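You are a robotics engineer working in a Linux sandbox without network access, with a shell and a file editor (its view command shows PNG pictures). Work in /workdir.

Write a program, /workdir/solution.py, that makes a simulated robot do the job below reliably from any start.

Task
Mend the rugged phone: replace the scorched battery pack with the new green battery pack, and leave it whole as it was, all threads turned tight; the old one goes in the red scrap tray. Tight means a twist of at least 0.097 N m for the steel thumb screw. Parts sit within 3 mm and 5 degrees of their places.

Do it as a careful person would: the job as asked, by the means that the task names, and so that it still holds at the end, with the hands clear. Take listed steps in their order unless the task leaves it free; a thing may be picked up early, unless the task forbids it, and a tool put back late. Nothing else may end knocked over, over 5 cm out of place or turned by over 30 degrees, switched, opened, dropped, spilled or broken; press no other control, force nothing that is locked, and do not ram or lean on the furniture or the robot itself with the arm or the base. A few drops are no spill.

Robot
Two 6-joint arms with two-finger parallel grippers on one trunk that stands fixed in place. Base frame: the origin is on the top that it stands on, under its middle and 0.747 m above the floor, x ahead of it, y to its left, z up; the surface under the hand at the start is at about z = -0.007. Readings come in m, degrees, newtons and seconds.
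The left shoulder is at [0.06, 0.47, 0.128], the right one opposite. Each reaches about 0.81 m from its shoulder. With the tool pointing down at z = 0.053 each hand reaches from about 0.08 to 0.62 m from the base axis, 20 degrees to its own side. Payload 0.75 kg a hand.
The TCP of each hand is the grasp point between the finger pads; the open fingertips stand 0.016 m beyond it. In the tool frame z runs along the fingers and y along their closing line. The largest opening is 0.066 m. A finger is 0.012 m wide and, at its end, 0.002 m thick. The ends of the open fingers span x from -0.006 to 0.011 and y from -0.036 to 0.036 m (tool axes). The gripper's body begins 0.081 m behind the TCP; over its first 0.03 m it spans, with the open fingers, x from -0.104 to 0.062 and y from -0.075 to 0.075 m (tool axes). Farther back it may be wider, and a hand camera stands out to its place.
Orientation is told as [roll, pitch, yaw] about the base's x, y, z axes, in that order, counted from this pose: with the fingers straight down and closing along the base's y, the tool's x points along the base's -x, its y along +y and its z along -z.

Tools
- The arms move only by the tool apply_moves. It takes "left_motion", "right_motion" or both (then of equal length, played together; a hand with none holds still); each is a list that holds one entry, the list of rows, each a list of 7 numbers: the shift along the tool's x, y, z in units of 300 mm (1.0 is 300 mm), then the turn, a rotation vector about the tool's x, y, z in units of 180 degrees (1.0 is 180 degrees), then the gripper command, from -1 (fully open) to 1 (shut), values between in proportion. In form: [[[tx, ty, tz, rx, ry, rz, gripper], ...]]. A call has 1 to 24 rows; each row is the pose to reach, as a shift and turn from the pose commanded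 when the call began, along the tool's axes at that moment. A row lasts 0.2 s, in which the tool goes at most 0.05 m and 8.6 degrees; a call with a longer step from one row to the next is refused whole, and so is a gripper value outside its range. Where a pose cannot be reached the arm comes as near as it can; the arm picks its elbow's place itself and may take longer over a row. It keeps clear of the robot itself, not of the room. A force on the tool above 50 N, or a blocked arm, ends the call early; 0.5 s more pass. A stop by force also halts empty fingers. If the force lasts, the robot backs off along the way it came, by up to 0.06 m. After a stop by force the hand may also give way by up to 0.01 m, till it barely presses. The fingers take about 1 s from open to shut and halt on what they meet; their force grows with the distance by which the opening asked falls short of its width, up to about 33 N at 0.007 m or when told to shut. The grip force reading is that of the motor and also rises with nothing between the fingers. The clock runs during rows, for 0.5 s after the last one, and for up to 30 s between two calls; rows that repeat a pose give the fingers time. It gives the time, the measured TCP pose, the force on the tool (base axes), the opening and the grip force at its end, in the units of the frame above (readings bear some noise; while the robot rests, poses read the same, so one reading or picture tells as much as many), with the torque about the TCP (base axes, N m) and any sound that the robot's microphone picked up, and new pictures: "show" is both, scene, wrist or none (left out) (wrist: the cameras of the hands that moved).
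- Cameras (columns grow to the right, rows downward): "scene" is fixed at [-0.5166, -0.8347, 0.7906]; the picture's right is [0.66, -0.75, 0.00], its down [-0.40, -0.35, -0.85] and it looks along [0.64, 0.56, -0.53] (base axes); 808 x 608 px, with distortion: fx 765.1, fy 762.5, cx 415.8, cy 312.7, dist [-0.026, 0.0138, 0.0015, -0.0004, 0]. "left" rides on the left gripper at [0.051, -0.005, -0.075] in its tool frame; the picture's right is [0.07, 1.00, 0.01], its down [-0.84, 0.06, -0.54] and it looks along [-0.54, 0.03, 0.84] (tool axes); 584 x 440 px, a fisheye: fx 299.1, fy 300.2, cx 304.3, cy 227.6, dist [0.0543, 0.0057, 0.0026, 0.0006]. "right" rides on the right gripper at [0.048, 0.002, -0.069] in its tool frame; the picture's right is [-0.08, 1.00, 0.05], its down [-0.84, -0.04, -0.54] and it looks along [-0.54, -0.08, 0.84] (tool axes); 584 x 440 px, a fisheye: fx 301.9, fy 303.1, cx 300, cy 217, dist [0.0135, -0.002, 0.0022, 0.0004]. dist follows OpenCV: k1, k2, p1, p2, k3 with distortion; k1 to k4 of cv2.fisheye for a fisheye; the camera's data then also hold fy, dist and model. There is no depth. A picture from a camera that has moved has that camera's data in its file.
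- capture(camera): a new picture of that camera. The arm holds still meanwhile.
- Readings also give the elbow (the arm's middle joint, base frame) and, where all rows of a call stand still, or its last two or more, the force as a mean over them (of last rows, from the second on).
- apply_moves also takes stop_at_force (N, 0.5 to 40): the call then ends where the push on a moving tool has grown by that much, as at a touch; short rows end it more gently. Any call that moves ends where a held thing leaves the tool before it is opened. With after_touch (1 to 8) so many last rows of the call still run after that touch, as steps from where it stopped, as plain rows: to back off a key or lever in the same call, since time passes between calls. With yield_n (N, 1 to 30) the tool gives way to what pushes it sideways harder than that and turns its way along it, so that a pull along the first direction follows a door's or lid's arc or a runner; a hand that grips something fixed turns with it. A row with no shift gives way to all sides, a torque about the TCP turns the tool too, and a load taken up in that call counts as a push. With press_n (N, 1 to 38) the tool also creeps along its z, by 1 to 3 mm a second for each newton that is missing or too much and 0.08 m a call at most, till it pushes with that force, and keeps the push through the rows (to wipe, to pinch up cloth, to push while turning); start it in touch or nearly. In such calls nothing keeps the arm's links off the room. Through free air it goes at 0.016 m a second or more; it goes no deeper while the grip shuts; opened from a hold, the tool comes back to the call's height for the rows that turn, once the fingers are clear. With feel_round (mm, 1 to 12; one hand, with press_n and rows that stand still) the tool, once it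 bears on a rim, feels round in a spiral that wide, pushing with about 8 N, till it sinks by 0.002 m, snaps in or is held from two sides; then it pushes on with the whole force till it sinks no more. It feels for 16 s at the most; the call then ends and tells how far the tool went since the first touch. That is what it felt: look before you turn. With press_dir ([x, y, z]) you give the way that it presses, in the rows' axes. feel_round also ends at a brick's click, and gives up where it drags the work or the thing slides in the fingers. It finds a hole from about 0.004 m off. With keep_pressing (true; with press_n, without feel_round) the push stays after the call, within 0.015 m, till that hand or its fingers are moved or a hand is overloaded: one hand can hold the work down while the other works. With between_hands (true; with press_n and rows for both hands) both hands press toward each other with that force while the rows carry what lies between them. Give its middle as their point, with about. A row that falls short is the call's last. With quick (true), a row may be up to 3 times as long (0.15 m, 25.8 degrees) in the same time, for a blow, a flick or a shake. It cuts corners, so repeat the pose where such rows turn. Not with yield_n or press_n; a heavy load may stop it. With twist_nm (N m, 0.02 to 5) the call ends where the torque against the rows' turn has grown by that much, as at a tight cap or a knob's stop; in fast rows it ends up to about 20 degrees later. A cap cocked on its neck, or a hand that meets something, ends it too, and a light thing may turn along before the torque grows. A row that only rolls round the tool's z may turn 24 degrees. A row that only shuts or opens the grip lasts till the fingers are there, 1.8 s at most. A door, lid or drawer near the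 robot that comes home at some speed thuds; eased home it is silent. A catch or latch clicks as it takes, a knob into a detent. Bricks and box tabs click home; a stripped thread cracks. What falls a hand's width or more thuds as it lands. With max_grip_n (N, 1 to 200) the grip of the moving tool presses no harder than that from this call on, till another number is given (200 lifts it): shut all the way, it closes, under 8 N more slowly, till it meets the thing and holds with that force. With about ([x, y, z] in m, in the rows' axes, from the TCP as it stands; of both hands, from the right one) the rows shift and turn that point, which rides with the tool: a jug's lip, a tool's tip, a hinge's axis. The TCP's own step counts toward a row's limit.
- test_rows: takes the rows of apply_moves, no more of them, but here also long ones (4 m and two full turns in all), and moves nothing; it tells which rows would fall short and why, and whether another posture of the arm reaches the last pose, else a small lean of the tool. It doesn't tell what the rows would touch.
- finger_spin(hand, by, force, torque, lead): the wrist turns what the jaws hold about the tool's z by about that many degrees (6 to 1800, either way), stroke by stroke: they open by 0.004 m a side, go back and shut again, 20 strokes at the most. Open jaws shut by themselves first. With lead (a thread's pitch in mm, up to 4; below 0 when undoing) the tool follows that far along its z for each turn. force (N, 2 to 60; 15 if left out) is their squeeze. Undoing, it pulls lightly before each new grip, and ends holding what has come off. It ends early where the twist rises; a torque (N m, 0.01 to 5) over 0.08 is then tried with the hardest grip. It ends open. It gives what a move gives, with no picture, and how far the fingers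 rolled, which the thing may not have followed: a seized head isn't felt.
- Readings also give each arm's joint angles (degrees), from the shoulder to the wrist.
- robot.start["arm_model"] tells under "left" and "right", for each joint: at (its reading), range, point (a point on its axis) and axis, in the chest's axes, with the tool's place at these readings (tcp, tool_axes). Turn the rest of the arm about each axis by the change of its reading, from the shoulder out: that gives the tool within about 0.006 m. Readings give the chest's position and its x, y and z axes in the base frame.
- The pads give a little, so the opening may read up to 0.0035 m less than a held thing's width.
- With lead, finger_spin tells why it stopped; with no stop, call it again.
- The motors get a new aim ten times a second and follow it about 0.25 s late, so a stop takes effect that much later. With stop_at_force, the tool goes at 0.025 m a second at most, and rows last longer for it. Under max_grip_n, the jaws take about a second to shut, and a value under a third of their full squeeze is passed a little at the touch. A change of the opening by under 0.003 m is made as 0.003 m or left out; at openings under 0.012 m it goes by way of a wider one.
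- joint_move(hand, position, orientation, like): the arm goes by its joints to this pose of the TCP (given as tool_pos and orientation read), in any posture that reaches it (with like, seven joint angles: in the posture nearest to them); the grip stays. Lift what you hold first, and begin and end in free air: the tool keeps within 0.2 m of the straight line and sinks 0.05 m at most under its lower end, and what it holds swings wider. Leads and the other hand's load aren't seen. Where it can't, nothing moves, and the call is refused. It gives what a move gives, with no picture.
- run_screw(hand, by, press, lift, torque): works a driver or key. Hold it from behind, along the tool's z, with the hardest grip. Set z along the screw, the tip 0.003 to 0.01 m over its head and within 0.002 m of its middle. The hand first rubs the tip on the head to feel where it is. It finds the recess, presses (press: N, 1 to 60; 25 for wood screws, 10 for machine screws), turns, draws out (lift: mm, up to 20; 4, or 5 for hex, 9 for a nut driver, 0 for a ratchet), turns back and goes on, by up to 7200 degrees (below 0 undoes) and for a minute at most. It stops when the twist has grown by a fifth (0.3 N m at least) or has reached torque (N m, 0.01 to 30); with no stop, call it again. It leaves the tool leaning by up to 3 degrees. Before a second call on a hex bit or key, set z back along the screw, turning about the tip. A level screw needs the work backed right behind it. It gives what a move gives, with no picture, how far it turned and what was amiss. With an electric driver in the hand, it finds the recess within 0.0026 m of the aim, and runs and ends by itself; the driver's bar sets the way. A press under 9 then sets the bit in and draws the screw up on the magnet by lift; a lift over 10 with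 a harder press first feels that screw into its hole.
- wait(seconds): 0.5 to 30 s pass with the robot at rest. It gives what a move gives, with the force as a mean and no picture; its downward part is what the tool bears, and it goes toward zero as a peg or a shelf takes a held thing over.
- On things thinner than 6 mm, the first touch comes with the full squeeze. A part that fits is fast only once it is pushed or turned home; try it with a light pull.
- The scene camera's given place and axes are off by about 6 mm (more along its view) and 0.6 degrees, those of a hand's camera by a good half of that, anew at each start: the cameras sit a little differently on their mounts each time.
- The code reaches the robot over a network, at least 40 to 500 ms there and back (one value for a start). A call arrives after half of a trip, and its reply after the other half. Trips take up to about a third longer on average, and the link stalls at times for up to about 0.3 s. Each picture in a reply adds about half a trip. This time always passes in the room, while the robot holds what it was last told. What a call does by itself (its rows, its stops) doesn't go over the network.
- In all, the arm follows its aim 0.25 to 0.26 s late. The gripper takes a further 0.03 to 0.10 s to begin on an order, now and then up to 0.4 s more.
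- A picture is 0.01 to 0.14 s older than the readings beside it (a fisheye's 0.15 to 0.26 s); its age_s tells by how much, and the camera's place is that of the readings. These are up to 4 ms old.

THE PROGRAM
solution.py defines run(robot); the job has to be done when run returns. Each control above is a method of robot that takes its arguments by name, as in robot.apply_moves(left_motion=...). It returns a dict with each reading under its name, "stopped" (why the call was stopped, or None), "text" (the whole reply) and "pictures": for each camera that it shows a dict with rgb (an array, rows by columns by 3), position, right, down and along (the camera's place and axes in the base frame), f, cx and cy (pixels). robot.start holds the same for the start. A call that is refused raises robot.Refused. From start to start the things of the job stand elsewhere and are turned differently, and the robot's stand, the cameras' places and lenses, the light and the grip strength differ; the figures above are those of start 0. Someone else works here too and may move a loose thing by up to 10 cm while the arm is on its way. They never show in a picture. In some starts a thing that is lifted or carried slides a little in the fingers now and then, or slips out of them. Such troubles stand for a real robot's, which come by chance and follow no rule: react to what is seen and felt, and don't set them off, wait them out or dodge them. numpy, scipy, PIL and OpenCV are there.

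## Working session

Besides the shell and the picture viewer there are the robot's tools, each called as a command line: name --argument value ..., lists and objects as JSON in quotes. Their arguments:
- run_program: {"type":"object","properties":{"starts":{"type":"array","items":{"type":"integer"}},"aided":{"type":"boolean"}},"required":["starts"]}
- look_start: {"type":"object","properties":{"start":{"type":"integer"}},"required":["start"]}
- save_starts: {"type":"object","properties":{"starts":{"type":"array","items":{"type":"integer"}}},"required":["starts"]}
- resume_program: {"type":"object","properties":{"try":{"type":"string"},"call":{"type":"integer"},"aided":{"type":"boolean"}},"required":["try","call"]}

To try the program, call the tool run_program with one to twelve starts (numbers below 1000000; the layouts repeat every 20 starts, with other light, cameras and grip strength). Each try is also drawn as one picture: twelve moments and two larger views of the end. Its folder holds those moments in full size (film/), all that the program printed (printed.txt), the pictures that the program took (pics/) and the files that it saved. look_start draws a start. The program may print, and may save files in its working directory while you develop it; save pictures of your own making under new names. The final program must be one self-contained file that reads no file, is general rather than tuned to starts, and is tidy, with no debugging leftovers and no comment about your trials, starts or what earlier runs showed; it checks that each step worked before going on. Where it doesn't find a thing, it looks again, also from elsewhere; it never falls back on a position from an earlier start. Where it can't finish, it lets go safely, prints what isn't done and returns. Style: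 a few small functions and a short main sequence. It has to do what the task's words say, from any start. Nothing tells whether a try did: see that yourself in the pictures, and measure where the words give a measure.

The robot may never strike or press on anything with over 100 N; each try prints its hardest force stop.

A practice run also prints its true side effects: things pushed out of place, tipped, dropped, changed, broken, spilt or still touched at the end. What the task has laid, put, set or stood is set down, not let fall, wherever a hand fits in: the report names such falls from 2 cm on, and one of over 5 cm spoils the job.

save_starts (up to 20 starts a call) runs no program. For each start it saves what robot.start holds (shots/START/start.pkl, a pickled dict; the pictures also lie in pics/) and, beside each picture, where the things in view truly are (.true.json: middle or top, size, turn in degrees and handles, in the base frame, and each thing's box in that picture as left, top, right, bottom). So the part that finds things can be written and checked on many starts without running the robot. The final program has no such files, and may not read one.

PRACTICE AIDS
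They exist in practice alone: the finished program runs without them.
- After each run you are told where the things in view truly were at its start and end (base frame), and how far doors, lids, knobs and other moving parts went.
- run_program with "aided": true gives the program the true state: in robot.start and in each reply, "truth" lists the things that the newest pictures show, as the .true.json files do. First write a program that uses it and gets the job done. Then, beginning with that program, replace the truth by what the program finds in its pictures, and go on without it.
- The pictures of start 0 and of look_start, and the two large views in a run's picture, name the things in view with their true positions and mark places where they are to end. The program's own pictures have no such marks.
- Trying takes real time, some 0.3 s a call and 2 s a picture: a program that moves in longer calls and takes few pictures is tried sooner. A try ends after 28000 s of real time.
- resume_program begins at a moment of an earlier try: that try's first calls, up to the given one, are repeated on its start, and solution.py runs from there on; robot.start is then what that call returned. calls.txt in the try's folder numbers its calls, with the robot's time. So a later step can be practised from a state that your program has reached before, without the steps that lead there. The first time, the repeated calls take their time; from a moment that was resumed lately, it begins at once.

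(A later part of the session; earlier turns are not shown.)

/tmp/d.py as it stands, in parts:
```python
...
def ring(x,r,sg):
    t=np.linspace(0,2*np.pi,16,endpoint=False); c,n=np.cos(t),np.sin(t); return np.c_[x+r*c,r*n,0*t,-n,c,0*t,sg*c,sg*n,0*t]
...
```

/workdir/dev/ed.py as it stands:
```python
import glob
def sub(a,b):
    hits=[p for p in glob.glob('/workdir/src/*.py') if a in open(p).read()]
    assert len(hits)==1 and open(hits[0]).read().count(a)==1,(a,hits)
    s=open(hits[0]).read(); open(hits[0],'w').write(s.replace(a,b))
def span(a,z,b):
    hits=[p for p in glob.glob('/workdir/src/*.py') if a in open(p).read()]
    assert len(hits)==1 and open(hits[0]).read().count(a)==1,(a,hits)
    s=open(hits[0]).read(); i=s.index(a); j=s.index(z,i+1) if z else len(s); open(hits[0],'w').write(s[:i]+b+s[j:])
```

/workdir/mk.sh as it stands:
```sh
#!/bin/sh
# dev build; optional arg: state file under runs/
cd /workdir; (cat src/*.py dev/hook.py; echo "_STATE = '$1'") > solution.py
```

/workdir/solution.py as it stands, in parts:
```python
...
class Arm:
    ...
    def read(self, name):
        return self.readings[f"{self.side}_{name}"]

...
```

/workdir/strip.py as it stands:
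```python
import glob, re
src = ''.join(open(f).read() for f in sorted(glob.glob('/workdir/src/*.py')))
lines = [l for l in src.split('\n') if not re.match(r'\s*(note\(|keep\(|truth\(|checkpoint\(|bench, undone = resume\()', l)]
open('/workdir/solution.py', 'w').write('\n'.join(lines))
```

```bash
cd /workdir && python strip.py && python -m py_compile solution.py && wc -l solution.py && grep -nE "note|keep|truth|checkpoint|resume|open\(|pickle|_STATE" solution.py; python -m pyflakes solution.py 2>&1 | head; awk 'length > 120' solution.py; cp solution.py old/final_a.py; sed -n '/^def insert/,/^def bring_near/p' solution.py
```

```text
1162 solution.py
241:    keep = (ridges > 0) & (cv2.erode(np.uint8(seen), np.ones((7, 7))) > 0)
242:    lower = -np.stack([slope_x, slope_y, 0 * plan], -1)[keep]
244:    return np.c_[points[keep], np.cross([0, 0, 1], lower), lower][::3]
342:        """Look for the part round a guess; True, with its pose noted, if it is there."""
python3.13: No module named pyflakes
    head, rim = (cv2.filter2D(yellow, -1, ring / ring.sum()) for ring in (radius < 0.008, abs(radius - 0.00925) < 0.00125))
def insert(bench, arm, marks):
    """Line the held part up over its seat in the phone and ease it in; lift it again if it catches."""
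    part = arm.load

    def aim():
        view = check_hold(arm)
        sets = [(view, tone(view.rgb), edges) for tone, edges in marks]
        phone, share = fit_edges(sets, bench.phone, spread(3, (0.5, 0.5, 1)), 3 * MM)
        if share > 0.4:
            bench.phone = phone
        return part.seat(bench.phone) @ inv(arm.hold)

    def line_up():
        for _ in range(8):
            hover = above(aim(), part.hover)
            if within(arm.pose(), hover, spread((1, 1, 2), (1.2, 1.2, 1))):
                break
            arm.settle(hover, tries=3)
        arm.nudge(hover, -1.5 * MM)

    def enters():
        stalls = 0
        for _ in range(18):
            goal = aim()
            clearance = (arm.pose() - goal)[2, 3] - part.entry * part.scale
            if clearance < -0.55 * MM or stalls == 3:
                break
            stalls += not arm.creep(goal) and clearance < MM
        return clearance < -0.55 * MM

    go(bench, arm, above(part.seat(bench.phone), part.hover + 0.011) @ inv(arm.hold))
    for _ in range(10):
        line_up()
        # The cover slides home by itself: a screw that meets its thread under a held cover may spring out.
        if enters() and (part is bench.cover or arm.lower(aim()) < 2.5 * MM):
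            return release(arm)
        lift(bench, arm, 0.01)
    raise Trouble(f"the {part.name} does not go into its seat")


def bring_near(bench, part, wanted):
```

```bash
cd /workdir && python - <<'EOF'
exec(open('/workdir/dev/ed.py').read())
sub("""    head, rim = (cv2.filter2D(yellow, -1, ring / ring.sum()) for ring in (radius < 0.008, abs(radius - 0.00925) < 0.00125))
""", """    rings = (radius < 0.008, abs(radius - 0.00925) < 0.00125)
    head, rim = (cv2.filter2D(yellow, -1, ring / ring.sum()) for ring in rings)
""")
EOF
python strip.py && python -m py_compile solution.py && wc -l solution.py && awk 'length > 120' solution.py; cp solution.py old/final_a.py; ls runs | tail -3
```

```text
1163 solution.py
049_start515
049_start517
049_start518
```

run_program --starts '[600,601,602,603,604,605,606,607,608,609,610,611]'

```text
start 600: the program ran to its end; ended at 1287 s after 687 calls; force stops 0; side effects: none; picture: runs/050_start600/film.png
truly, at the start (base frame, m): new green battery pack middle [0.296, 0.002, -0.001], turned -43.0 degrees; yellow battery cover middle [0.327, -0.174, 0.02], turned -95.0 degrees; steel thumb screw middle [0.331, -0.123, 0.023], turned 157.0 degrees; steel thumb screw middle [0.322, -0.225, 0.024], turned -164.0 degrees; red scrap tray top [0.287, -0.411, -0.003], turned -88.0 degrees; screenless blue phone middle [0.412, 0.459, 0.014], turned -137.0 degrees; leaflet middle [0.485, -0.27, 0.123], turned -98.0 degrees; ribbed parts rest middle [0.446, 0.423, 0.001], turned -137.0 degrees; new white screen middle [0.476, 0.39, 0.011], turned -137.0 degrees; red scrap tray middle [0.287, -0.411, 0.007], turned -88.0 degrees; red press pad middle [0.293, 0.616, -0.002], turned -87.0 degrees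; leaflet middle [0.655, 0.662, 0.123], turned -95.0 degrees; rugged phone middle [0.328, -0.162, 0.008], turned -95.0 degrees; black pressure bar middle [0.287, 0.81, -0.002], turned -97.0 degrees
truly, at the end (base frame, m): new green battery pack middle [0.327, -0.175, 0.016], turned -95.0 degrees; yellow battery cover middle [0.327, -0.174, 0.02], turned -95.0 degrees; steel thumb screw middle [0.331, -0.123, 0.022], turned 138.0 degrees; steel thumb screw middle [0.322, -0.225, 0.022], turned 163.0 degrees; scorched battery pack middle [0.289, -0.411, 0.003], turned -91.0 degrees; red scrap tray top [0.288, -0.411, -0.003], turned -89.0 degrees; red scrap tray middle [0.288, -0.411, 0.007], turned -89.0 degrees; screenless blue phone middle [0.412, 0.459, 0.014], turned -137.0 degrees; leaflet middle [0.485, -0.27, 0.123], turned -98.0 degrees; ribbed parts rest middle [0.446, 0.423, 0.001], turned -137.0 degrees; rugged phone middle [0.328, -0.163, 0.008], turned -95.0 degrees; new white screen middle [0.476, 0.39, 0.011], turned -137.0 degrees; red press pad middle [0.293, 0.616, -0.002], turned -87.0 degrees
The phone is mended.

start 601: the program ran to its end; ended at 1164 s after 702 calls; force stops 0; side effects: none; picture: runs/050_start601/film.png
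truly, at the start (base frame, m): new green battery pack middle [0.211, 0.09, 0.003], turned -54.0 degrees; yellow battery cover middle [0.286, -0.124, 0.025], turned -91.0 degrees; steel thumb screw middle [0.287, -0.069, 0.028], turned -91.0 degrees; steel thumb screw middle [0.285, -0.178, 0.028], turned -140.0 degrees; red scrap tray top [0.253, -0.356, 0.0], turned -93.0 degrees; rugged phone middle [0.286, -0.111, 0.012], turned -91.0 degrees; leaflet middle [0.514, -0.038, 0.12], turned -91.0 degrees; red scrap tray middle [0.253, -0.356, 0.01], turned -93.0 degrees
truly, at the end (base frame, m): new green battery pack middle [0.286, -0.124, 0.021], turned -91.0 degrees; yellow battery cover middle [0.286, -0.124, 0.025], turned -91.0 degrees; steel thumb screw middle [0.288, -0.069, 0.028], turned -74.0 degrees; steel thumb screw middle [0.285, -0.179, 0.028], turned -137.0 degrees; scorched battery pack middle [0.257, -0.35, 0.006], turned -91.0 degrees; red scrap tray top [0.253, -0.356, 0.0], turned -93.0 degrees; red scrap tray middle [0.253, -0.356, 0.01], turned -93.0 degrees; screenless blue phone middle [0.305, 0.512, 0.018], turned -106.0 degrees; ribbed parts rest middle [0.35, 0.499, 0.005], turned -106.0 degrees; new white screen middle [0.391, 0.487, 0.015], turned -106.0 degrees; rugged phone middle [0.286, -0.112, 0.012], turned -91.0 degrees; red press pad middle [0.174, 0.656, 0.002], turned -63.0 degrees; leaflet middle [0.514, -0.038, 0.12], turned -91.0 degrees
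The phone is mended.

start 602: the program ran to its end; ended at 1211 s after 751 calls; force stops 0; side effects: none; picture: runs/050_start602/film.png
truly, at the start (base frame, m): new green battery pack middle [0.228, 0.104, 0.006], turned 67.0 degrees; yellow battery cover middle [0.367, -0.034, 0.028], turned -94.0 degrees; steel thumb screw middle [0.371, 0.022, 0.032], turned 110.0 degrees; steel thumb screw middle [0.363, -0.089, 0.031], turned -94.0 degrees; red scrap tray top [0.344, -0.254, 0.003], turned -107.0 degrees; rugged phone middle [0.368, -0.021, 0.015], turned -94.0 degrees; red scrap tray middle [0.344, -0.254, 0.014], turned -107.0 degrees; leaflet middle [0.593, -0.113, 0.138], turned -92.0 degrees; screenless blue phone middle [0.356, 0.498, 0.021], turned -83.0 degrees; ribbed parts rest middle [0.407, 0.504, 0.008], turned -83.0 degrees; new white screen middle [0.452, 0.51, 0.019], turned -83.0 degrees
truly, at the end (base frame, m): new green battery pack middle [0.228, 0.104, 0.006], turned 67.0 degrees; yellow battery cover middle [0.366, -0.032, 0.028], turned -94.0 degrees; steel thumb screw middle [0.371, 0.023, 0.035], turned -109.0 degrees; steel thumb screw middle [0.363, -0.088, 0.035], turned 41.0 degrees; red scrap tray top [0.344, -0.254, 0.003], turned -107.0 degrees; red scrap tray middle [0.344, -0.254, 0.014], turned -107.0 degrees; screenless blue phone middle [0.356, 0.498, 0.021], turned -83.0 degrees; ribbed parts rest middle [0.407, 0.504, 0.008], turned -83.0 degrees; new white screen middle [0.452, 0.51, 0.019], turned -83.0 degrees; rugged phone middle [0.367, -0.021, 0.015], turned -94.0 degrees; leaflet middle [0.593, -0.113, 0.138], turned -92.0 degrees
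Trouble: stopped in row 5 (right hand): the arm was blocked (hand on something outside); the commanded pose is now the measured one
Trouble: stopped in row 3 (right hand): the held thing left the tool; the commanded pose is now the measured one
Trouble: the fingers did not get round the cover
Trouble: the fingers did not get round the cover
Trouble: the fingers did not get round the cover
Trouble: the fingers did not get round the cover
Trouble: the fingers did not get round the cover
Trouble: the fingers did not get round the cover
Trouble: the fingers did not get round the cover
Trouble: the fingers did not get round the cover
Not done: take the cover off, put the scorched pack in the tray, fit the new pack, put the cover on, start the right screw, tighten the left screw, tighten the right screw, check the cover

start 603: the program ran to its end; ended at 1247 s after 702 calls; force stops 0; side effects: none; picture: runs/050_start603/film.png
truly, at the start (base frame, m): new green battery pack middle [0.368, 0.027, 0.003], turned 19.0 degrees; yellow battery cover middle [0.301, -0.12, 0.024], turned -93.0 degrees; steel thumb screw middle [0.304, -0.068, 0.028], turned -10.0 degrees; steel thumb screw middle [0.299, -0.171, 0.027], turned 38.0 degrees; red scrap tray top [0.254, -0.348, 0.001], turned -100.0 degrees; rugged phone middle [0.302, -0.108, 0.012], turned -93.0 degrees; red scrap tray middle [0.254, -0.348, 0.012], turned -100.0 degrees; leaflet middle [0.541, -0.051, 0.139], turned -94.0 degrees
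truly, at the end (base frame, m): new green battery pack middle [0.302, -0.12, 0.021], turned -92.0 degrees; yellow battery cover middle [0.301, -0.119, 0.024], turned -92.0 degrees; steel thumb screw middle [0.304, -0.068, 0.027], turned -65.0 degrees; steel thumb screw middle [0.299, -0.171, 0.027], turned -40.0 degrees; scorched battery pack middle [0.26, -0.347, 0.007], turned -98.0 degrees; red scrap tray top [0.254, -0.348, 0.001], turned -101.0 degrees; red scrap tray middle [0.254, -0.348, 0.012], turned -101.0 degrees; screenless blue phone middle [0.315, 0.48, 0.021], turned -69.0 degrees; ribbed parts rest middle [0.361, 0.498, 0.007], turned -69.0 degrees; new white screen middle [0.403, 0.514, 0.018], turned -69.0 degrees; rugged phone middle [0.302, -0.108, 0.012], turned -93.0 degrees; red press pad middle [0.19, 0.636, 0.002], turned -143.0 degrees; leaflet middle [0.541, -0.051, 0.139], turned -94.0 degrees
The phone is mended.

start 604: the program ran to its end; ended at 1339 s after 701 calls; force stops 0; side effects: none; picture: runs/050_start604/film.png
truly, at the start (base frame, m): new green battery pack middle [0.173, 0.112, 0.003], turned 85.0 degrees; yellow battery cover middle [0.332, -0.151, 0.023], turned -91.0 degrees; steel thumb screw middle [0.333, -0.101, 0.026], turned -86.0 degrees; steel thumb screw middle [0.331, -0.201, 0.026], turned -91.0 degrees; red scrap tray top [0.294, -0.381, 0.001], turned -73.0 degrees; rugged phone middle [0.332, -0.139, 0.011], turned -91.0 degrees; red scrap tray middle [0.294, -0.381, 0.012], turned -73.0 degrees; leaflet middle [0.575, -0.083, 0.135], turned -90.0 degrees
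truly, at the end (base frame, m): new green battery pack middle [0.332, -0.151, 0.02], turned -91.0 degrees; yellow battery cover middle [0.331, -0.151, 0.023], turned -90.0 degrees; steel thumb screw middle [0.332, -0.101, 0.026], turned 115.0 degrees; steel thumb screw middle [0.33, -0.201, 0.026], turned 124.0 degrees; scorched battery pack middle [0.297, -0.378, 0.007], turned -74.0 degrees; red scrap tray top [0.294, -0.381, 0.001], turned -73.0 degrees; red scrap tray middle [0.294, -0.381, 0.012], turned -73.0 degrees; screenless blue phone middle [0.358, 0.413, 0.019], turned -84.0 degrees; ribbed parts rest middle [0.412, 0.418, 0.006], turned -84.0 degrees; new white screen middle [0.46, 0.423, 0.016], turned -84.0 degrees; red press pad middle [0.197, 0.561, 0.002], turned -54.0 degrees; rugged phone middle [0.331, -0.14, 0.011], turned -91.0 degrees; leaflet middle [0.575, -0.083, 0.135], turned -90.0 degrees
The phone is mended.

start 605: the program ran to its end; ended at 1349 s after 727 calls; force stops 0; side effects: none; picture: runs/050_start605/film.png
truly, at the start (base frame, m): new green battery pack middle [0.29, 0.102, -0.002], turned -100.0 degrees; yellow battery cover middle [0.371, -0.096, 0.019], turned -87.0 degrees; steel thumb screw middle [0.368, -0.044, 0.022], turned 32.0 degrees; steel thumb screw middle [0.374, -0.148, 0.022], turned -87.0 degrees; red scrap tray top [0.372, -0.325, -0.004], turned -97.0 degrees; rugged phone middle [0.37, -0.084, 0.007], turned -87.0 degrees; leaflet middle [0.568, 0.052, 0.135], turned -81.0 degrees; red scrap tray middle [0.372, -0.325, 0.006], turned -97.0 degrees
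truly, at the end (base frame, m): new green battery pack middle [0.371, -0.097, 0.015], turned -87.0 degrees; yellow battery cover middle [0.372, -0.097, 0.019], turned -87.0 degrees; steel thumb screw middle [0.369, -0.044, 0.022], turned 7.0 degrees; steel thumb screw middle [0.373, -0.148, 0.022], turned -119.0 degrees; scorched battery pack middle [0.372, -0.325, 0.002], turned -98.0 degrees; red scrap tray top [0.372, -0.325, -0.004], turned -97.0 degrees; red scrap tray middle [0.372, -0.325, 0.006], turned -97.0 degrees; screenless blue phone middle [0.327, 0.563, 0.014], turned -109.0 degrees; ribbed parts rest middle [0.371, 0.548, 0.001], turned -109.0 degrees; new white screen middle [0.411, 0.535, 0.012], turned -109.0 degrees; red press pad middle [0.238, 0.609, -0.003], turned -109.0 degrees; rugged phone middle [0.37, -0.085, 0.007], turned -87.0 degrees
The phone is mended.

start 606: the program ran to its end; ended at 1170 s after 689 calls; force stops 0; side effects: none; picture: runs/050_start606/film.png
truly, at the start (base frame, m): new green battery pack middle [0.101, 0.222, 0.005], turned 63.0 degrees; yellow battery cover middle [0.299, -0.01, 0.027], turned -84.0 degrees; steel thumb screw middle [0.293, 0.046, 0.032], turned 139.0 degrees; steel thumb screw middle [0.305, -0.066, 0.031], turned -5.0 degrees; red scrap tray top [0.294, -0.252, 0.002], turned -71.0 degrees; rugged phone middle [0.298, 0.003, 0.014], turned -84.0 degrees; leaflet middle [0.521, -0.068, 0.124], turned -77.0 degrees; red scrap tray middle [0.294, -0.252, 0.012], turned -71.0 degrees; screenless blue phone middle [0.241, 0.522, 0.022], turned -46.0 degrees
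truly, at the end (base frame, m): yellow battery cover middle [0.299, -0.011, 0.027], turned -85.0 degrees; steel thumb screw middle [0.293, 0.046, 0.03], turned -64.0 degrees; steel thumb screw middle [0.305, -0.066, 0.03], turned 145.0 degrees; scorched battery pack middle [0.294, -0.251, 0.008], turned -69.0 degrees; red scrap tray top [0.294, -0.252, 0.002], turned -71.0 degrees; red scrap tray middle [0.294, -0.252, 0.012], turned -71.0 degrees; screenless blue phone middle [0.241, 0.522, 0.022], turned -46.0 degrees; ribbed parts rest middle [0.275, 0.555, 0.008], turned -46.0 degrees; new white screen middle [0.306, 0.585, 0.019], turned -46.0 degrees; rugged phone middle [0.298, 0.003, 0.014], turned -84.0 degrees; red press pad middle [0.075, 0.677, 0.003], turned -122.0 degrees; leaflet middle [0.521, -0.068, 0.124], turned -77.0 degrees
The phone is mended.

start 607: the program ran to its end; ended at 1198 s after 751 calls; force stops 0; side effects: none; picture: runs/050_start607/film.png
truly, at the start (base frame, m): new green battery pack middle [0.251, 0.21, 0.006], turned -147.0 degrees; yellow battery cover middle [0.339, -0.025, 0.027], turned -93.0 degrees; steel thumb screw middle [0.341, 0.027, 0.03], turned -93.0 degrees; steel thumb screw middle [0.336, -0.077, 0.031], turned 168.0 degrees; red scrap tray top [0.329, -0.236, 0.003], turned -87.0 degrees; rugged phone middle [0.339, -0.013, 0.014], turned -93.0 degrees; red scrap tray middle [0.329, -0.236, 0.014], turned -87.0 degrees; leaflet middle [0.538, -0.113, 0.136], turned -86.0 degrees; screenless blue phone middle [0.349, 0.487, 0.023], turned -58.0 degrees
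truly, at the end (base frame, m): yellow battery cover middle [0.339, -0.026, 0.027], turned -93.0 degrees; steel thumb screw middle [0.341, 0.027, 0.03], turned 6.0 degrees; steel thumb screw middle [0.336, -0.078, 0.03], turned -85.0 degrees; scorched battery pack middle [0.33, -0.235, 0.009], turned -87.0 degrees; red scrap tray top [0.329, -0.235, 0.003], turned -88.0 degrees; screenless blue phone middle [0.349, 0.487, 0.023], turned -58.0 degrees; red scrap tray middle [0.329, -0.235, 0.014], turned -88.0 degrees; ribbed parts rest middle [0.395, 0.515, 0.009], turned -58.0 degrees; new white screen middle [0.436, 0.54, 0.02], turned -58.0 degrees; leaflet middle [0.538, -0.113, 0.136], turned -86.0 degrees; rugged phone middle [0.339, -0.013, 0.014], turned -93.0 degrees
Trouble: stopped in row 6 (right hand): the held thing left the tool; the commanded pose is now the measured one
The phone is mended.

start 608: the program ran to its end; ended at 1325 s after 811 calls; force stops 0; side effects: none; picture: runs/050_start608/film.png
truly, at the start (base frame, m): new green battery pack middle [0.242, 0.271, 0.002], turned 103.0 degrees; yellow battery cover middle [0.298, 0.057, 0.022], turned -83.0 degrees; steel thumb screw middle [0.292, 0.107, 0.025], turned 172.0 degrees; steel thumb screw middle [0.304, 0.006, 0.025], turned -83.0 degrees; red scrap tray top [0.312, -0.171, 0.0], turned -75.0 degrees; red scrap tray middle [0.312, -0.171, 0.01], turned -75.0 degrees; rugged phone middle [0.296, 0.068, 0.01], turned -83.0 degrees; leaflet middle [0.518, 0.16, 0.12], turned -84.0 degrees
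truly, at the end (base frame, m): yellow battery cover middle [0.297, 0.057, 0.022], turned -84.0 degrees; steel thumb screw middle [0.292, 0.107, 0.025], turned -73.0 degrees; steel thumb screw middle [0.303, 0.006, 0.025], turned 6.0 degrees; scorched battery pack middle [0.313, -0.17, 0.006], turned -74.0 degrees; red scrap tray top [0.312, -0.171, 0.0], turned -75.0 degrees; red scrap tray middle [0.312, -0.171, 0.01], turned -75.0 degrees; new white screen middle [0.315, 0.598, 0.016], turned -107.0 degrees; ribbed parts rest middle [0.271, 0.611, 0.005], turned -107.0 degrees; screenless blue phone middle [0.222, 0.625, 0.019], turned -107.0 degrees; rugged phone middle [0.297, 0.068, 0.01], turned -84.0 degrees; leaflet middle [0.518, 0.16, 0.12], turned -84.0 degrees
Trouble: stopped in row 7 (left hand): the held thing left the tool; the commanded pose is now the measured one
Trouble: stopped in row 5 (left hand): the held thing left the tool; the commanded pose is now the measured one
Trouble: stopped in row 7 (left hand): the held thing left the tool; the commanded pose is now the measured one
Trouble: stopped in row 8 (left hand): the held thing left the tool; the commanded pose is now the measured one
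Trouble: stopped in row 5 (left hand): the held thing left the tool; the commanded pose is now the measured one
The phone is mended.

start 609: the program ran to its end; ended at 1761 s after 855 calls; force stops 0; side effects: none; picture: runs/050_start609/film.png
truly, at the start (base frame, m): new green battery pack middle [0.223, 0.171, 0.003], turned 99.0 degrees; yellow battery cover middle [0.358, 0.06, 0.023], turned -83.0 degrees; steel thumb screw middle [0.353, 0.109, 0.025], turned -83.0 degrees; steel thumb screw middle [0.364, 0.011, 0.027], turned -34.0 degrees; red scrap tray top [0.382, -0.156, 0.001], turned -83.0 degrees; leaflet middle [0.544, 0.212, 0.135], turned -73.0 degrees; red scrap tray middle [0.382, -0.156, 0.011], turned -83.0 degrees; rugged phone middle [0.357, 0.071, 0.011], turned -83.0 degrees
truly, at the end (base frame, m): yellow battery cover middle [0.358, 0.061, 0.023], turned -82.0 degrees; steel thumb screw middle [0.353, 0.109, 0.025], turned -73.0 degrees; steel thumb screw middle [0.364, 0.011, 0.025], turned -18.0 degrees; scorched battery pack middle [0.382, -0.155, 0.006], turned -82.0 degrees; red scrap tray top [0.382, -0.156, 0.001], turned -83.0 degrees; screenless blue phone middle [0.228, 0.594, 0.019], turned -74.0 degrees; red scrap tray middle [0.382, -0.156, 0.011], turned -83.0 degrees; ribbed parts rest middle [0.278, 0.608, 0.006], turned -74.0 degrees; new white screen middle [0.322, 0.621, 0.017], turned -74.0 degrees; leaflet middle [0.544, 0.212, 0.135], turned -73.0 degrees; rugged phone middle [0.357, 0.071, 0.011], turned -83.0 degrees
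Trouble: stopped in row 6 (left hand): the held thing left the tool; the commanded pose is now the measured one
Trouble: stopped in row 5 (left hand): the held thing left the tool; the commanded pose is now the measured one
Trouble: stopped in row 5 (left hand): the held thing left the tool; the commanded pose is now the measured one
The phone is mended.

start 610: the program ran to its end; ended at 1113 s after 636 calls; force stops 0; side effects: none; picture: runs/050_start610/film.png
truly, at the start (base frame, m): new green battery pack middle [0.156, 0.209, -0.003], turned 137.0 degrees; yellow battery cover middle [0.241, -0.019, 0.02], turned -96.0 degrees; steel thumb screw middle [0.248, 0.038, 0.025], turned 132.0 degrees; steel thumb screw middle [0.235, -0.076, 0.023], turned -96.0 degrees; red scrap tray top [0.182, -0.237, -0.005], turned -98.0 degrees; leaflet middle [0.44, 0.006, 0.128], turned -96.0 degrees; rugged phone middle [0.243, -0.006, 0.007], turned -96.0 degrees; red scrap tray middle [0.182, -0.237, 0.005], turned -98.0 degrees
truly, at the end (base frame, m): yellow battery cover middle [0.242, -0.018, 0.02], turned -97.0 degrees; steel thumb screw middle [0.248, 0.038, 0.023], turned -36.0 degrees; steel thumb screw middle [0.235, -0.075, 0.023], turned 79.0 degrees; scorched battery pack middle [0.182, -0.235, 0.001], turned -98.0 degrees; red scrap tray top [0.182, -0.237, -0.005], turned -98.0 degrees; red scrap tray middle [0.182, -0.237, 0.005], turned -98.0 degrees; new white screen middle [0.298, 0.53, 0.011], turned -146.0 degrees; ribbed parts rest middle [0.273, 0.567, 0.0], turned -146.0 degrees; screenless blue phone middle [0.245, 0.608, 0.013], turned -146.0 degrees; rugged phone middle [0.243, -0.006, 0.007], turned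 -97.0 degrees; leaflet middle [0.44, 0.006, 0.128], turned -96.0 degrees; red press pad middle [0.214, 0.719, -0.004], turned -136.0 degrees
The phone is mended.

start 611: the program ran to its end; ended at 1323 s after 779 calls; force stops 0; side effects: none; picture: runs/050_start611/film.png
truly, at the start (base frame, m): new green battery pack middle [0.056, 0.266, 0.005], turned -137.0 degrees; yellow battery cover middle [0.243, -0.006, 0.027], turned -95.0 degrees; steel thumb screw middle [0.247, 0.047, 0.03], turned -95.0 degrees; steel thumb screw middle [0.238, -0.06, 0.03], turned -136.0 degrees; red scrap tray top [0.209, -0.239, 0.003], turned -85.0 degrees; leaflet middle [0.46, 0.022, 0.136], turned -93.0 degrees; rugged phone middle [0.244, 0.006, 0.014], turned -95.0 degrees; red scrap tray middle [0.209, -0.239, 0.014], turned -85.0 degrees
truly, at the end (base frame, m): yellow battery cover middle [0.244, -0.006, 0.027], turned -95.0 degrees; steel thumb screw middle [0.248, 0.047, 0.03], turned 161.0 degrees; steel thumb screw middle [0.238, -0.06, 0.03], turned -80.0 degrees; scorched battery pack middle [0.209, -0.235, 0.009], turned -86.0 degrees; red scrap tray top [0.209, -0.239, 0.003], turned -85.0 degrees; red scrap tray middle [0.209, -0.239, 0.014], turned -85.0 degrees; screenless blue phone middle [0.32, 0.541, 0.02], turned -54.0 degrees; ribbed parts rest middle [0.36, 0.57, 0.008], turned -54.0 degrees; new white screen middle [0.395, 0.597, 0.018], turned -54.0 degrees; rugged phone middle [0.244, 0.006, 0.014], turned -95.0 degrees; leaflet middle [0.46, 0.022, 0.136], turned -93.0 degrees
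Trouble: stopped in row 4 (left hand): the arm was blocked (hand on something outside); the commanded pose is now the measured one
The phone is mended.
```

```bash
cd /workdir && ls runs/050_start602 runs/050_start602/film && ls runs/050_start602/pics | wc -l && grep -n -iE "block|left the tool" runs/050_start602/calls.txt runs/050_start611/calls.txt | cut -c1-300; head -5 runs/050_start602/calls.txt | cut -c1-300; cat dev/hook.py; cat n.sh sum.sh
```

```text
runs/050_start602:
calls.txt
film
film.png
pics
printed.txt
solution.py

runs/050_start602/film:
00_0s.png
01_35s.png
02_89s.png
03_127s.png
04_203s.png
05_278s.png
06_428s.png
07_588s.png
08_726s.png
09_848s.png
10_1046s.png
11_1211s.png
188
1 4.1 s apply_moves
2 8.2 s apply_moves
3 9.8 s apply_moves
4 10.0 s capture
5 11.7 s apply_moves


import pickle, os, traceback
np.set_printoptions(precision=2, suppress=True, linewidth=200)
_N = [0]; _F = [None]; _KEEP = []; _TRUTH = {}; _SHOWN = {}; _T = [0]
def _fmt(a):
    if isinstance(a, np.ndarray) and a.shape == (4, 4):
        return '<%.1f %.1f %.1f|%.1f %.1f %.1f>' % (*a[:3, 3] * 1000, *Rotation.from_matrix(a[:3, :3]).as_euler('xyz', degrees=True))
    if isinstance(a, (float, np.floating)): return '%.4g' % a
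    return str(a)
def note(*a):
    if _F[0] is None: _F[0] = open('notes.txt', 'w')
    print(f'[{_N[0]}]', *map(_fmt, a), file=_F[0], flush=True)
def keep(v):
    if isinstance(v, View): _KEEP.append((_N[0], {k: (cv2.imencode('.png', x)[1] if k == 'rgb' else x) for k, x in v.lens.items()}, v.pose, np.packbits(v.clear)))
    else: cv2.imwrite(f'bare{_N[0]}.png', np.uint8(v)[::-1, ::-1] * 255)
def truth(tag):
    if not _TRUTH: return
    if tag in ('picked', 'released', 'left screw', 'trouble', 'end'): _R[0].capture(camera=_R[0].last)
    for n, t in _TRUTH.items():
        if _SHOWN.get(n) != t: note('   TRUE', tag, n, t); _SHOWN[n] = t
_R = [None]; _LOG = []
class Spy:
    def __init__(s, r):
        s._r = r; s.start = r.start; s.Refused = r.Refused; _R[0] = s; s.last = 'right'
    def __getattr__(s, n):
        def f(**kw):
            o = getattr(s._r, n)(**kw); _N[0] += 1
            if 'left_motion' in kw: s.last = 'left'
            if 'right_motion' in kw: s.last = 'right'
            _LOG.append((n, kw, {k: v for k, v in o.items() if k not in ('pictures', 'truth', 'text')}))
            new = {}
            for t in o.get('truth') or []:
                if 'centre' in t and any(k in t['name'] for k in ('pack', 'cover', 'screw', 'tray', 'rugged')): new.setdefault(t['name'], []).append((*t['centre'], t['yaw'], t['tilt']))
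            _TRUTH.update(new)
            if n != 'capture':
                ex = [l for l in o['text'].split('\n') if not l.startswith(('left_', 'right_', 'chest', 'time')) and 'joints allow' not in l and 'torque grew' not in l and 'stops so far' not in l]
                F = max(norm(o[h + '_contact_force']) for h in ('left', 'right'))
                if ex or F > 22: note('TEXT', ex, 'F', F)
            return o
        return f
def checkpoint(bench, undone):
    note('=== next', undone[:1], 't', bench.left.readings['time'])
    parts = {k: {a: b for a, b in vars(v).items() if a in ('pose', 'scale')} for k, v in vars(bench).items() if isinstance(v, Part)}
    rest = {k: v for k, v in vars(bench).items() if not isinstance(v, (Part, Arm)) and k not in ('arms', 'troubles')}
    arms = [{k: v for k, v in vars(a).items() if k not in ('robot', 'readings', 'load')} for a in bench.arms]
    pickle.dump((parts, rest, arms, list(undone), _N[0]), open(f'state{_N[0]}.pkl', 'wb'))
def resume(robot, bench, undone):
    if not _STATE: return bench, undone
    parts, rest, arms, undone, _N[0] = pickle.load(open('/workdir/runs/' + _STATE, 'rb'))
    vars(bench).update(rest)
    for k, v in parts.items(): vars(getattr(bench, k)).update(v)
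    for a, v in zip(bench.arms, arms): vars(a).update(v)
    return bench, undone
_run = run
def run(robot):
    spy = Spy(robot)
    if _STATE: spy.start = {**pickle.load(open('/workdir/shots/0/start.pkl', 'rb')), **{k: v for k, v in robot.wait(seconds=0.5).items() if k != 'pictures'}}
    try: _run(spy); truth('end')
    except Exception: note('CRASH', traceback.format_exc()); raise
    finally: pickle.dump(_KEEP, open('views.pkl', 'wb')); pickle.dump(({**spy.start, 'truth': None}, _LOG), open('log.pkl', 'wb'))
def rel(robot, cam=None):
    c = robot.capture(camera=cam or robot.last)
    cov = _TRUTH['yellow battery cover'][0]; ph = _TRUTH['rugged phone'][0]
    S = sorted(_TRUTH['steel thumb screw'], key=lambda s: s[1])
    return 'cov %d %d %d y%d t%d ph %d %d %d t%d | ' % (*np.round(np.array(cov[:3]) * 1000), *cov[3:], *np.round(np.array(ph[:3]) * 1000), ph[4]) + ' | '.join('%d %d %d y%d t%d' % (*np.round(np.array(s[:3]) * 1000), *s[3:]) for s in S)
#!/bin/sh
# n.sh run from to [grep -v pattern]
awk -v a=$2 -v b=$3 '{n=substr($1,2)+0} n>=a && n<=b' /workdir/runs/$1/notes.txt | grep -vE "${4:-zzzz}" | sed 's/steel thumb //; s/yellow battery //; s/ battery pack//; s/rugged //; s/red scrap //' | cut -c1-170
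#!/bin/sh
for r in /workdir/runs/$1_*; do echo "== $(basename $r)"; grep -E "$2" $r/notes.txt | sed 's/steel thumb //; s/yellow battery //; s/ battery pack//; s/rugged //; s/red scrap //; s/; the commanded.*//' | cut -c1-${3:-130}; done
```

View /workdir/runs/050_start602/film.png

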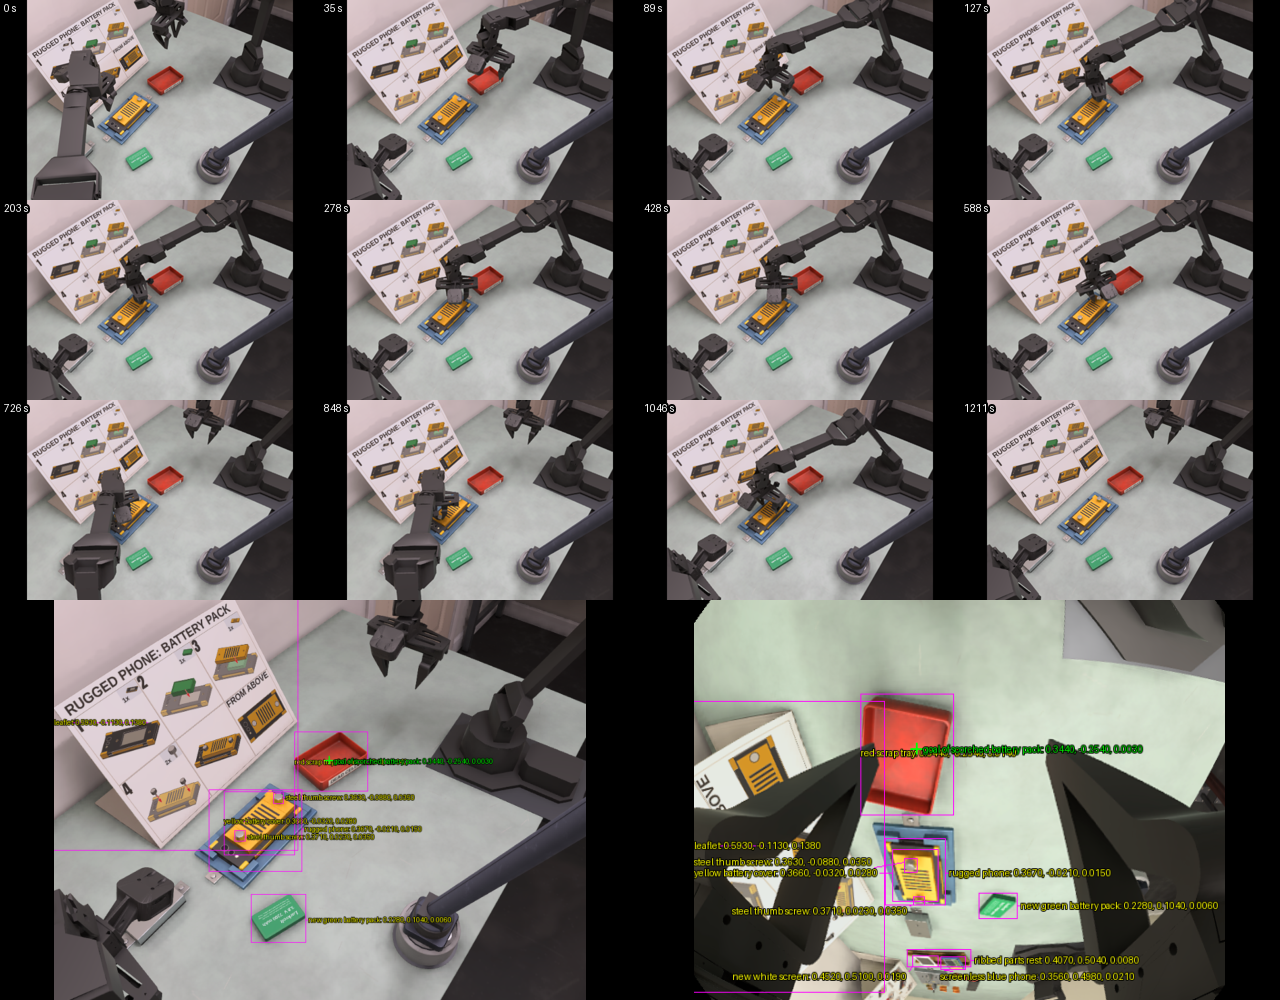

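```bash
cd /workdir && ./mk.sh && python -m py_compile solution.py && ls runs/050_start602/pics | tail -30
```

```text
761_right.json
761_right.png
766_right.json
766_right.png
768_right.json
768_right.png
770_right.json
770_right.png
772_right.json
772_right.png
777_right.json
777_right.png
779_right.json
779_right.png
785_right.json
785_right.png
790_right.json
790_right.png
792_right.json
792_right.png
794_right.json
794_right.png
796_right.json
796_right.png
800_right.json
800_right.png
802_right.json
802_right.png
807_right.json
807_right.png
```

run_program --starts '[602,611]' --aided true

```text
start 602: the program ran to its end; ended at 1537 s after 1014 calls; force stops 0; side effects: none; picture: runs/051_start602/film.png
truly, at the start (base frame, m): new green battery pack middle [0.228, 0.104, 0.006], turned 67.0 degrees; yellow battery cover middle [0.367, -0.034, 0.028], turned -94.0 degrees; steel thumb screw middle [0.371, 0.022, 0.032], turned 110.0 degrees; steel thumb screw middle [0.363, -0.089, 0.031], turned -94.0 degrees; red scrap tray top [0.344, -0.254, 0.003], turned -107.0 degrees; rugged phone middle [0.368, -0.021, 0.015], turned -94.0 degrees; red scrap tray middle [0.344, -0.254, 0.014], turned -107.0 degrees; leaflet middle [0.593, -0.113, 0.138], turned -92.0 degrees; screenless blue phone middle [0.356, 0.498, 0.021], turned -83.0 degrees; ribbed parts rest middle [0.407, 0.504, 0.008], turned -83.0 degrees; new white screen middle [0.452, 0.51, 0.019], turned -83.0 degrees
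truly, at the end (base frame, m): new green battery pack middle [0.368, -0.034, 0.025], turned -94.0 degrees; yellow battery cover middle [0.228, -0.149, 0.005], turned -94.0 degrees; steel thumb screw middle [0.233, -0.094, 0.013], turned -109.0 degrees; steel thumb screw middle [0.225, -0.205, 0.013], turned 41.0 degrees; scorched battery pack middle [0.346, -0.254, 0.01], turned -107.0 degrees; red scrap tray top [0.345, -0.254, 0.003], turned -107.0 degrees; red scrap tray middle [0.345, -0.254, 0.014], turned -107.0 degrees; screenless blue phone middle [0.356, 0.498, 0.021], turned -83.0 degrees; ribbed parts rest middle [0.407, 0.504, 0.008], turned -83.0 degrees; new white screen middle [0.452, 0.51, 0.019], turned -83.0 degrees; rugged phone middle [0.368, -0.021, 0.015], turned -94.0 degrees; leaflet middle [0.593, -0.113, 0.138], turned -92.0 degrees
Trouble: the fingers did not get round the cover
Trouble: the fingers did not get round the cover
Trouble: the fingers did not get round the cover
Trouble: the fingers did not get round the cover
Trouble: the fingers did not get round the cover
Trouble: the fingers did not get round the cover
Trouble: the fingers did not get round the cover
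Trouble: the fingers did not get round the cover
Trouble: the fingers did not get round the cover
Not done: put the cover on, start the right screw, tighten the left screw, tighten the right screw, check the cover

start 611: the program ran to its end; ended at 1218 s after 717 calls; force stops 0; side effects: none; picture: runs/051_start611/film.png
truly, at the start (base frame, m): new green battery pack middle [0.056, 0.266, 0.005], turned -137.0 degrees; yellow battery cover middle [0.243, -0.006, 0.027], turned -95.0 degrees; steel thumb screw middle [0.247, 0.047, 0.03], turned -95.0 degrees; steel thumb screw middle [0.238, -0.06, 0.03], turned -136.0 degrees; red scrap tray top [0.209, -0.239, 0.003], turned -85.0 degrees; leaflet middle [0.46, 0.022, 0.136], turned -93.0 degrees; rugged phone middle [0.244, 0.006, 0.014], turned -95.0 degrees; red scrap tray middle [0.209, -0.239, 0.014], turned -85.0 degrees
truly, at the end (base frame, m): yellow battery cover middle [0.242, -0.006, 0.027], turned -95.0 degrees; steel thumb screw middle [0.248, 0.047, 0.03], turned -122.0 degrees; steel thumb screw middle [0.238, -0.06, 0.03], turned -101.0 degrees; scorched battery pack middle [0.21, -0.234, 0.009], turned -85.0 degrees; red scrap tray top [0.209, -0.239, 0.003], turned -85.0 degrees; red scrap tray middle [0.209, -0.239, 0.014], turned -85.0 degrees; screenless blue phone middle [0.32, 0.541, 0.02], turned -54.0 degrees; ribbed parts rest middle [0.36, 0.57, 0.008], turned -54.0 degrees; new white screen middle [0.395, 0.597, 0.018], turned -54.0 degrees; rugged phone middle [0.244, 0.006, 0.014], turned -95.0 degrees; leaflet middle [0.46, 0.022, 0.136], turned -93.0 degrees
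The phone is mended.
```

```bash
cd /workdir; grep -E "fingers |cal |grasp|TROUBLE|===" runs/051_start602/notes.txt | cut -c1-190
```

```text
[6] fingers left <1.9 1.4 -1.7|-0.2 0.1 -0.0> 0.9795
[12] fingers right <3.6 -2.2 -0.2|0.1 0.0 -0.3> 0.3975
[17] fingers right <4.4 -3.0 -3.1|0.1 -0.0 -0.3> 0.6434
[22] fingers right <3.3 -1.9 0.9|0.0 -0.0 -0.2> 0.4385
[32] cal <364.0 -32.6 39.4|0.0 0.0 82.3> 1 [ 0. -0. -0. -0. -0. -0.] [-0.    0.05  0.1   0.13  1.5   0.  ] 0.2327
[34] cal <366.5 -31.0 32.8|0.0 0.0 85.4> 1.024 [ 0.  0.  0. -0.  0.  0.] [-0.    0.11  0.19 -0.18  1.27 -3.18] 0.5557
[36] cal <367.6 -32.6 35.0|0.0 0.0 87.5> 1.018 [-0.  0. -0. -0.  0. -0.] [-0.    0.06  0.04 -0.46  1.36 -5.31] 0.8044
[38] cal <367.1 -32.3 32.5|0.0 0.0 87.4> 1.03 [-0.  0.  0. -0. -0. -0.] [ 0.    0.07 -0.01 -0.37  1.47 -5.22] 0.8379
[40] cal <367.5 -31.9 30.1|0.0 0.0 86.6> 1.039 [ 0. -0.  0. -0.  0.  0.] [ 0.    0.17 -0.07 -0.4   1.46 -4.43] 0.8463
[43] cal <366.1 -31.2 31.2|0.0 0.0 86.4> 1.04 [-0.09  0.29  0.26 -0.58  0.51  2.15] [ 0.17  0.06 -0.11 -0.4   1.61 -4.06] 0.8367
[45] cal <366.6 -31.6 31.2|0.0 0.0 86.1> 1.041 [-0.24  0.31  0.27 -0.53  0.37  1.68] [ 0.11  0.04 -0.11 -0.4   1.62 -3.82] 0.82
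[47] cal <367.1 -31.8 31.0|0.0 0.0 86.3> 1.044 [-0.27  0.29  0.27 -0.42  0.32  1.87] [ 0.05  0.   -0.1  -0.4   1.64 -4.04] 0.8184
[49] cal <367.0 -31.8 31.3|0.0 0.0 86.2> 1.044 [-0.31  0.27  0.25 -0.36  0.33  1.76] [ 0.06 -0.03 -0.11 -0.4   1.68 -3.93] 0.7948
[51] cal <366.9 -31.8 31.1|0.0 0.0 86.2> 1.044 [-0.31  0.27  0.25 -0.37  0.34  1.77] [ 0.06 -0.02 -0.1  -0.4   1.67 -3.93] 0.7644
[56] === next ['undo the right screw'] t 85.7
[417] === next ['undo the left screw'] t 620.2
[555] === next ['take the cover off'] t 902.7
[575] grasp <-1.8 -0.2 11.7|0.2 -0.6 -0.1>
[575] TROUBLE the fingers did not get round the cover
[598] grasp <-0.3 1.7 0.4|0.1 0.4 -0.0>
[619] === next ['put the scorched pack in the tray'] t 991.7
[638] grasp <-0.5 1.9 2.0|0.1 -0.1 0.1>
[663] === next ['fit the new pack'] t 1048
[682] grasp <0.2 0.2 0.7|-0.2 -0.3 0.2>
[724] grasp <0.2 0.7 -0.7|-0.1 -0.1 0.4>
[763] === next ['put the cover on'] t 1187
[801] grasp <0.7 -0.0 11.5|0.7 -0.8 0.1>
[801] TROUBLE the fingers did not get round the cover
[829] grasp <-0.9 0.0 12.0|0.0 -0.4 -0.3>
[829] TROUBLE the fingers did not get round the cover
[860] grasp <0.5 -0.3 11.8|0.2 -0.2 0.1>
[860] TROUBLE the fingers did not get round the cover
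[888] grasp <0.9 -0.4 11.9|0.0 -0.3 -0.0>
[888] TROUBLE the fingers did not get round the cover
[916] grasp <-0.5 0.7 11.5|0.3 0.0 0.2>
[916] TROUBLE the fingers did not get round the cover
[944] grasp <0.3 -0.5 11.9|-0.1 -0.4 -0.1>
[944] TROUBLE the fingers did not get round the cover
[979] grasp <0.7 -0.5 11.9|0.1 -0.0 -0.0>
[979] TROUBLE the fingers did not get round the cover
[1007] grasp <-0.0 -0.0 12.0|-0.1 -0.5 -0.2>
[1007] TROUBLE the fingers did not get round the cover
```

```bash
cd /workdir && ls runs/051_start602/pics | head -30; grep -h "fingers \(left\|right\)" runs/04[0-9]_*/notes.txt | sort -u | awk '{print $NF, $0}' | sort -n | cut -d' ' -f2- | head -40; ls dev
```

```text
000_left.json
000_left.png
000_right.json
000_right.png
000_scene.json
000_scene.png
005_left.json
005_left.png
007_left.json
007_left.png
012_right.json
012_right.png
015_right.json
015_right.png
018_right.json
018_right.png
021_right.json
021_right.png
024_right.json
024_right.png
027_right.json
027_right.png
029_right.json
029_right.png
032_right.json
032_right.png
034_right.json
034_right.png
037_right.json
037_right.png
[12] fingers right <6.3 -0.6 -4.8|-0.0 0.1 0.1> 0.9139
[6] fingers left <-5.0 -3.1 1.5|-0.1 0.1 -0.1> 0.9139
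[6] fingers left <5.3 2.8 1.4|-0.2 0.0 0.0> 0.9139
[6] fingers left <-5.0 -3.1 1.5|-0.1 0.1 -0.1> 0.9221
[12] fingers right <3.3 -3.8 3.8|-0.0 0.0 0.3> 0.9256
[12] fingers right <3.3 -3.8 3.8|-0.0 0.0 0.3> 0.9298
[12] fingers right <-0.7 -0.6 1.2|0.2 -0.0 -0.1> 0.9303
[6] fingers left <1.0 1.8 7.4|-0.1 0.0 -0.1> 0.9344
[6] fingers left <1.0 1.8 7.4|-0.1 0.0 -0.1> 0.9385
[6] fingers left <2.0 -0.7 -3.4|-0.0 -0.1 -0.1> 0.9385
[12] fingers right <-3.2 5.1 -3.5|0.1 0.0 0.1> 0.9426
[12] fingers right <-7.1 0.9 0.8|0.1 0.1 0.4> 0.9426
[12] fingers right <1.4 0.9 3.7|0.1 -0.0 0.2> 0.9426
[6] fingers left <0.4 1.6 3.0|-0.0 0.1 -0.2> 0.9426
[12] fingers right <-7.1 0.9 0.8|0.1 0.1 0.4> 0.9467
[12] fingers right <0.7 -0.8 -4.0|0.3 0.0 0.0> 0.9467
[12] fingers right <1.4 -4.0 -0.9|0.0 0.3 0.0> 0.9467
[6] fingers left <-1.2 -1.9 3.5|0.1 0.0 -0.3> 0.9467
[12] fingers right <-0.4 -1.9 -5.0|0.0 0.0 0.1> 0.9508
[12] fingers right <0.1 -2.0 -2.2|-0.0 -0.0 0.1> 0.9508
[6] fingers left <-0.7 -1.5 2.1|-0.2 0.1 0.1> 0.9508
[12] fingers right <-0.1 2.4 -0.7|-0.1 0.1 0.4> 0.9549
[12] fingers right <0.1 -2.0 -2.2|-0.1 -0.0 0.1> 0.9549
[12] fingers right <0.7 -0.1 -4.1|-0.2 -0.1 0.1> 0.9549
[6] fingers left <-0.4 2.9 1.7|-0.2 -0.1 0.0> 0.9549
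[6] fingers left <-0.6 1.4 -2.8|-0.3 0.0 0.1> 0.9549
[6] fingers left <-1.0 -3.4 0.9|-0.1 -0.1 -0.1> 0.9549
[6] fingers left <-1.8 2.0 3.0|-0.2 0.0 0.0> 0.9549
[6] fingers left <-3.6 3.2 2.1|0.0 0.0 -0.0> 0.9549
[6] fingers left <3.1 -1.8 2.4|-0.2 0.0 0.0> 0.9549
[12] fingers right <-0.7 -0.4 -0.3|-0.1 0.1 -0.1> 0.959
[12] fingers right <-1.5 2.0 2.9|-0.1 -0.0 0.1> 0.959
[12] fingers right <-2.5 -1.4 1.4|0.1 -0.1 0.1> 0.959
[12] fingers right <0.2 0.4 -5.7|0.1 0.1 0.1> 0.959
[12] fingers right <2.3 -0.0 -3.3|0.2 -0.1 0.0> 0.959
[6] fingers left <1.0 -1.0 1.9|0.2 0.1 -0.1> 0.959
[6] fingers left <2.6 -0.3 -0.4|-0.2 0.1 -0.1> 0.959
[6] fingers left <3.2 -0.0 -0.9|-0.2 0.1 -0.0> 0.959
[12] fingers right <-0.4 -1.9 -5.1|0.0 0.0 0.1> 0.9631
[12] fingers right <-2.8 2.9 -2.2|0.0 -0.2 0.2> 0.9631
base.py
c.py
e1.py
e10.py
e11.py
e12.py
e2.py
e3.py
e4.py
e5.py
e6.py
e7.py
e8.py
e9.py
ed.py
fing.py
heads.py
hook.py
jit.py
k.py
k2.py
k3.py
k4.py
k5.py
lay.py
lib.py
mont.py
reg.py
seat.py
slips.py
tq.py
tr.py
tray2.py
tray3.py
vis.py
x.py
x_loop.py
```

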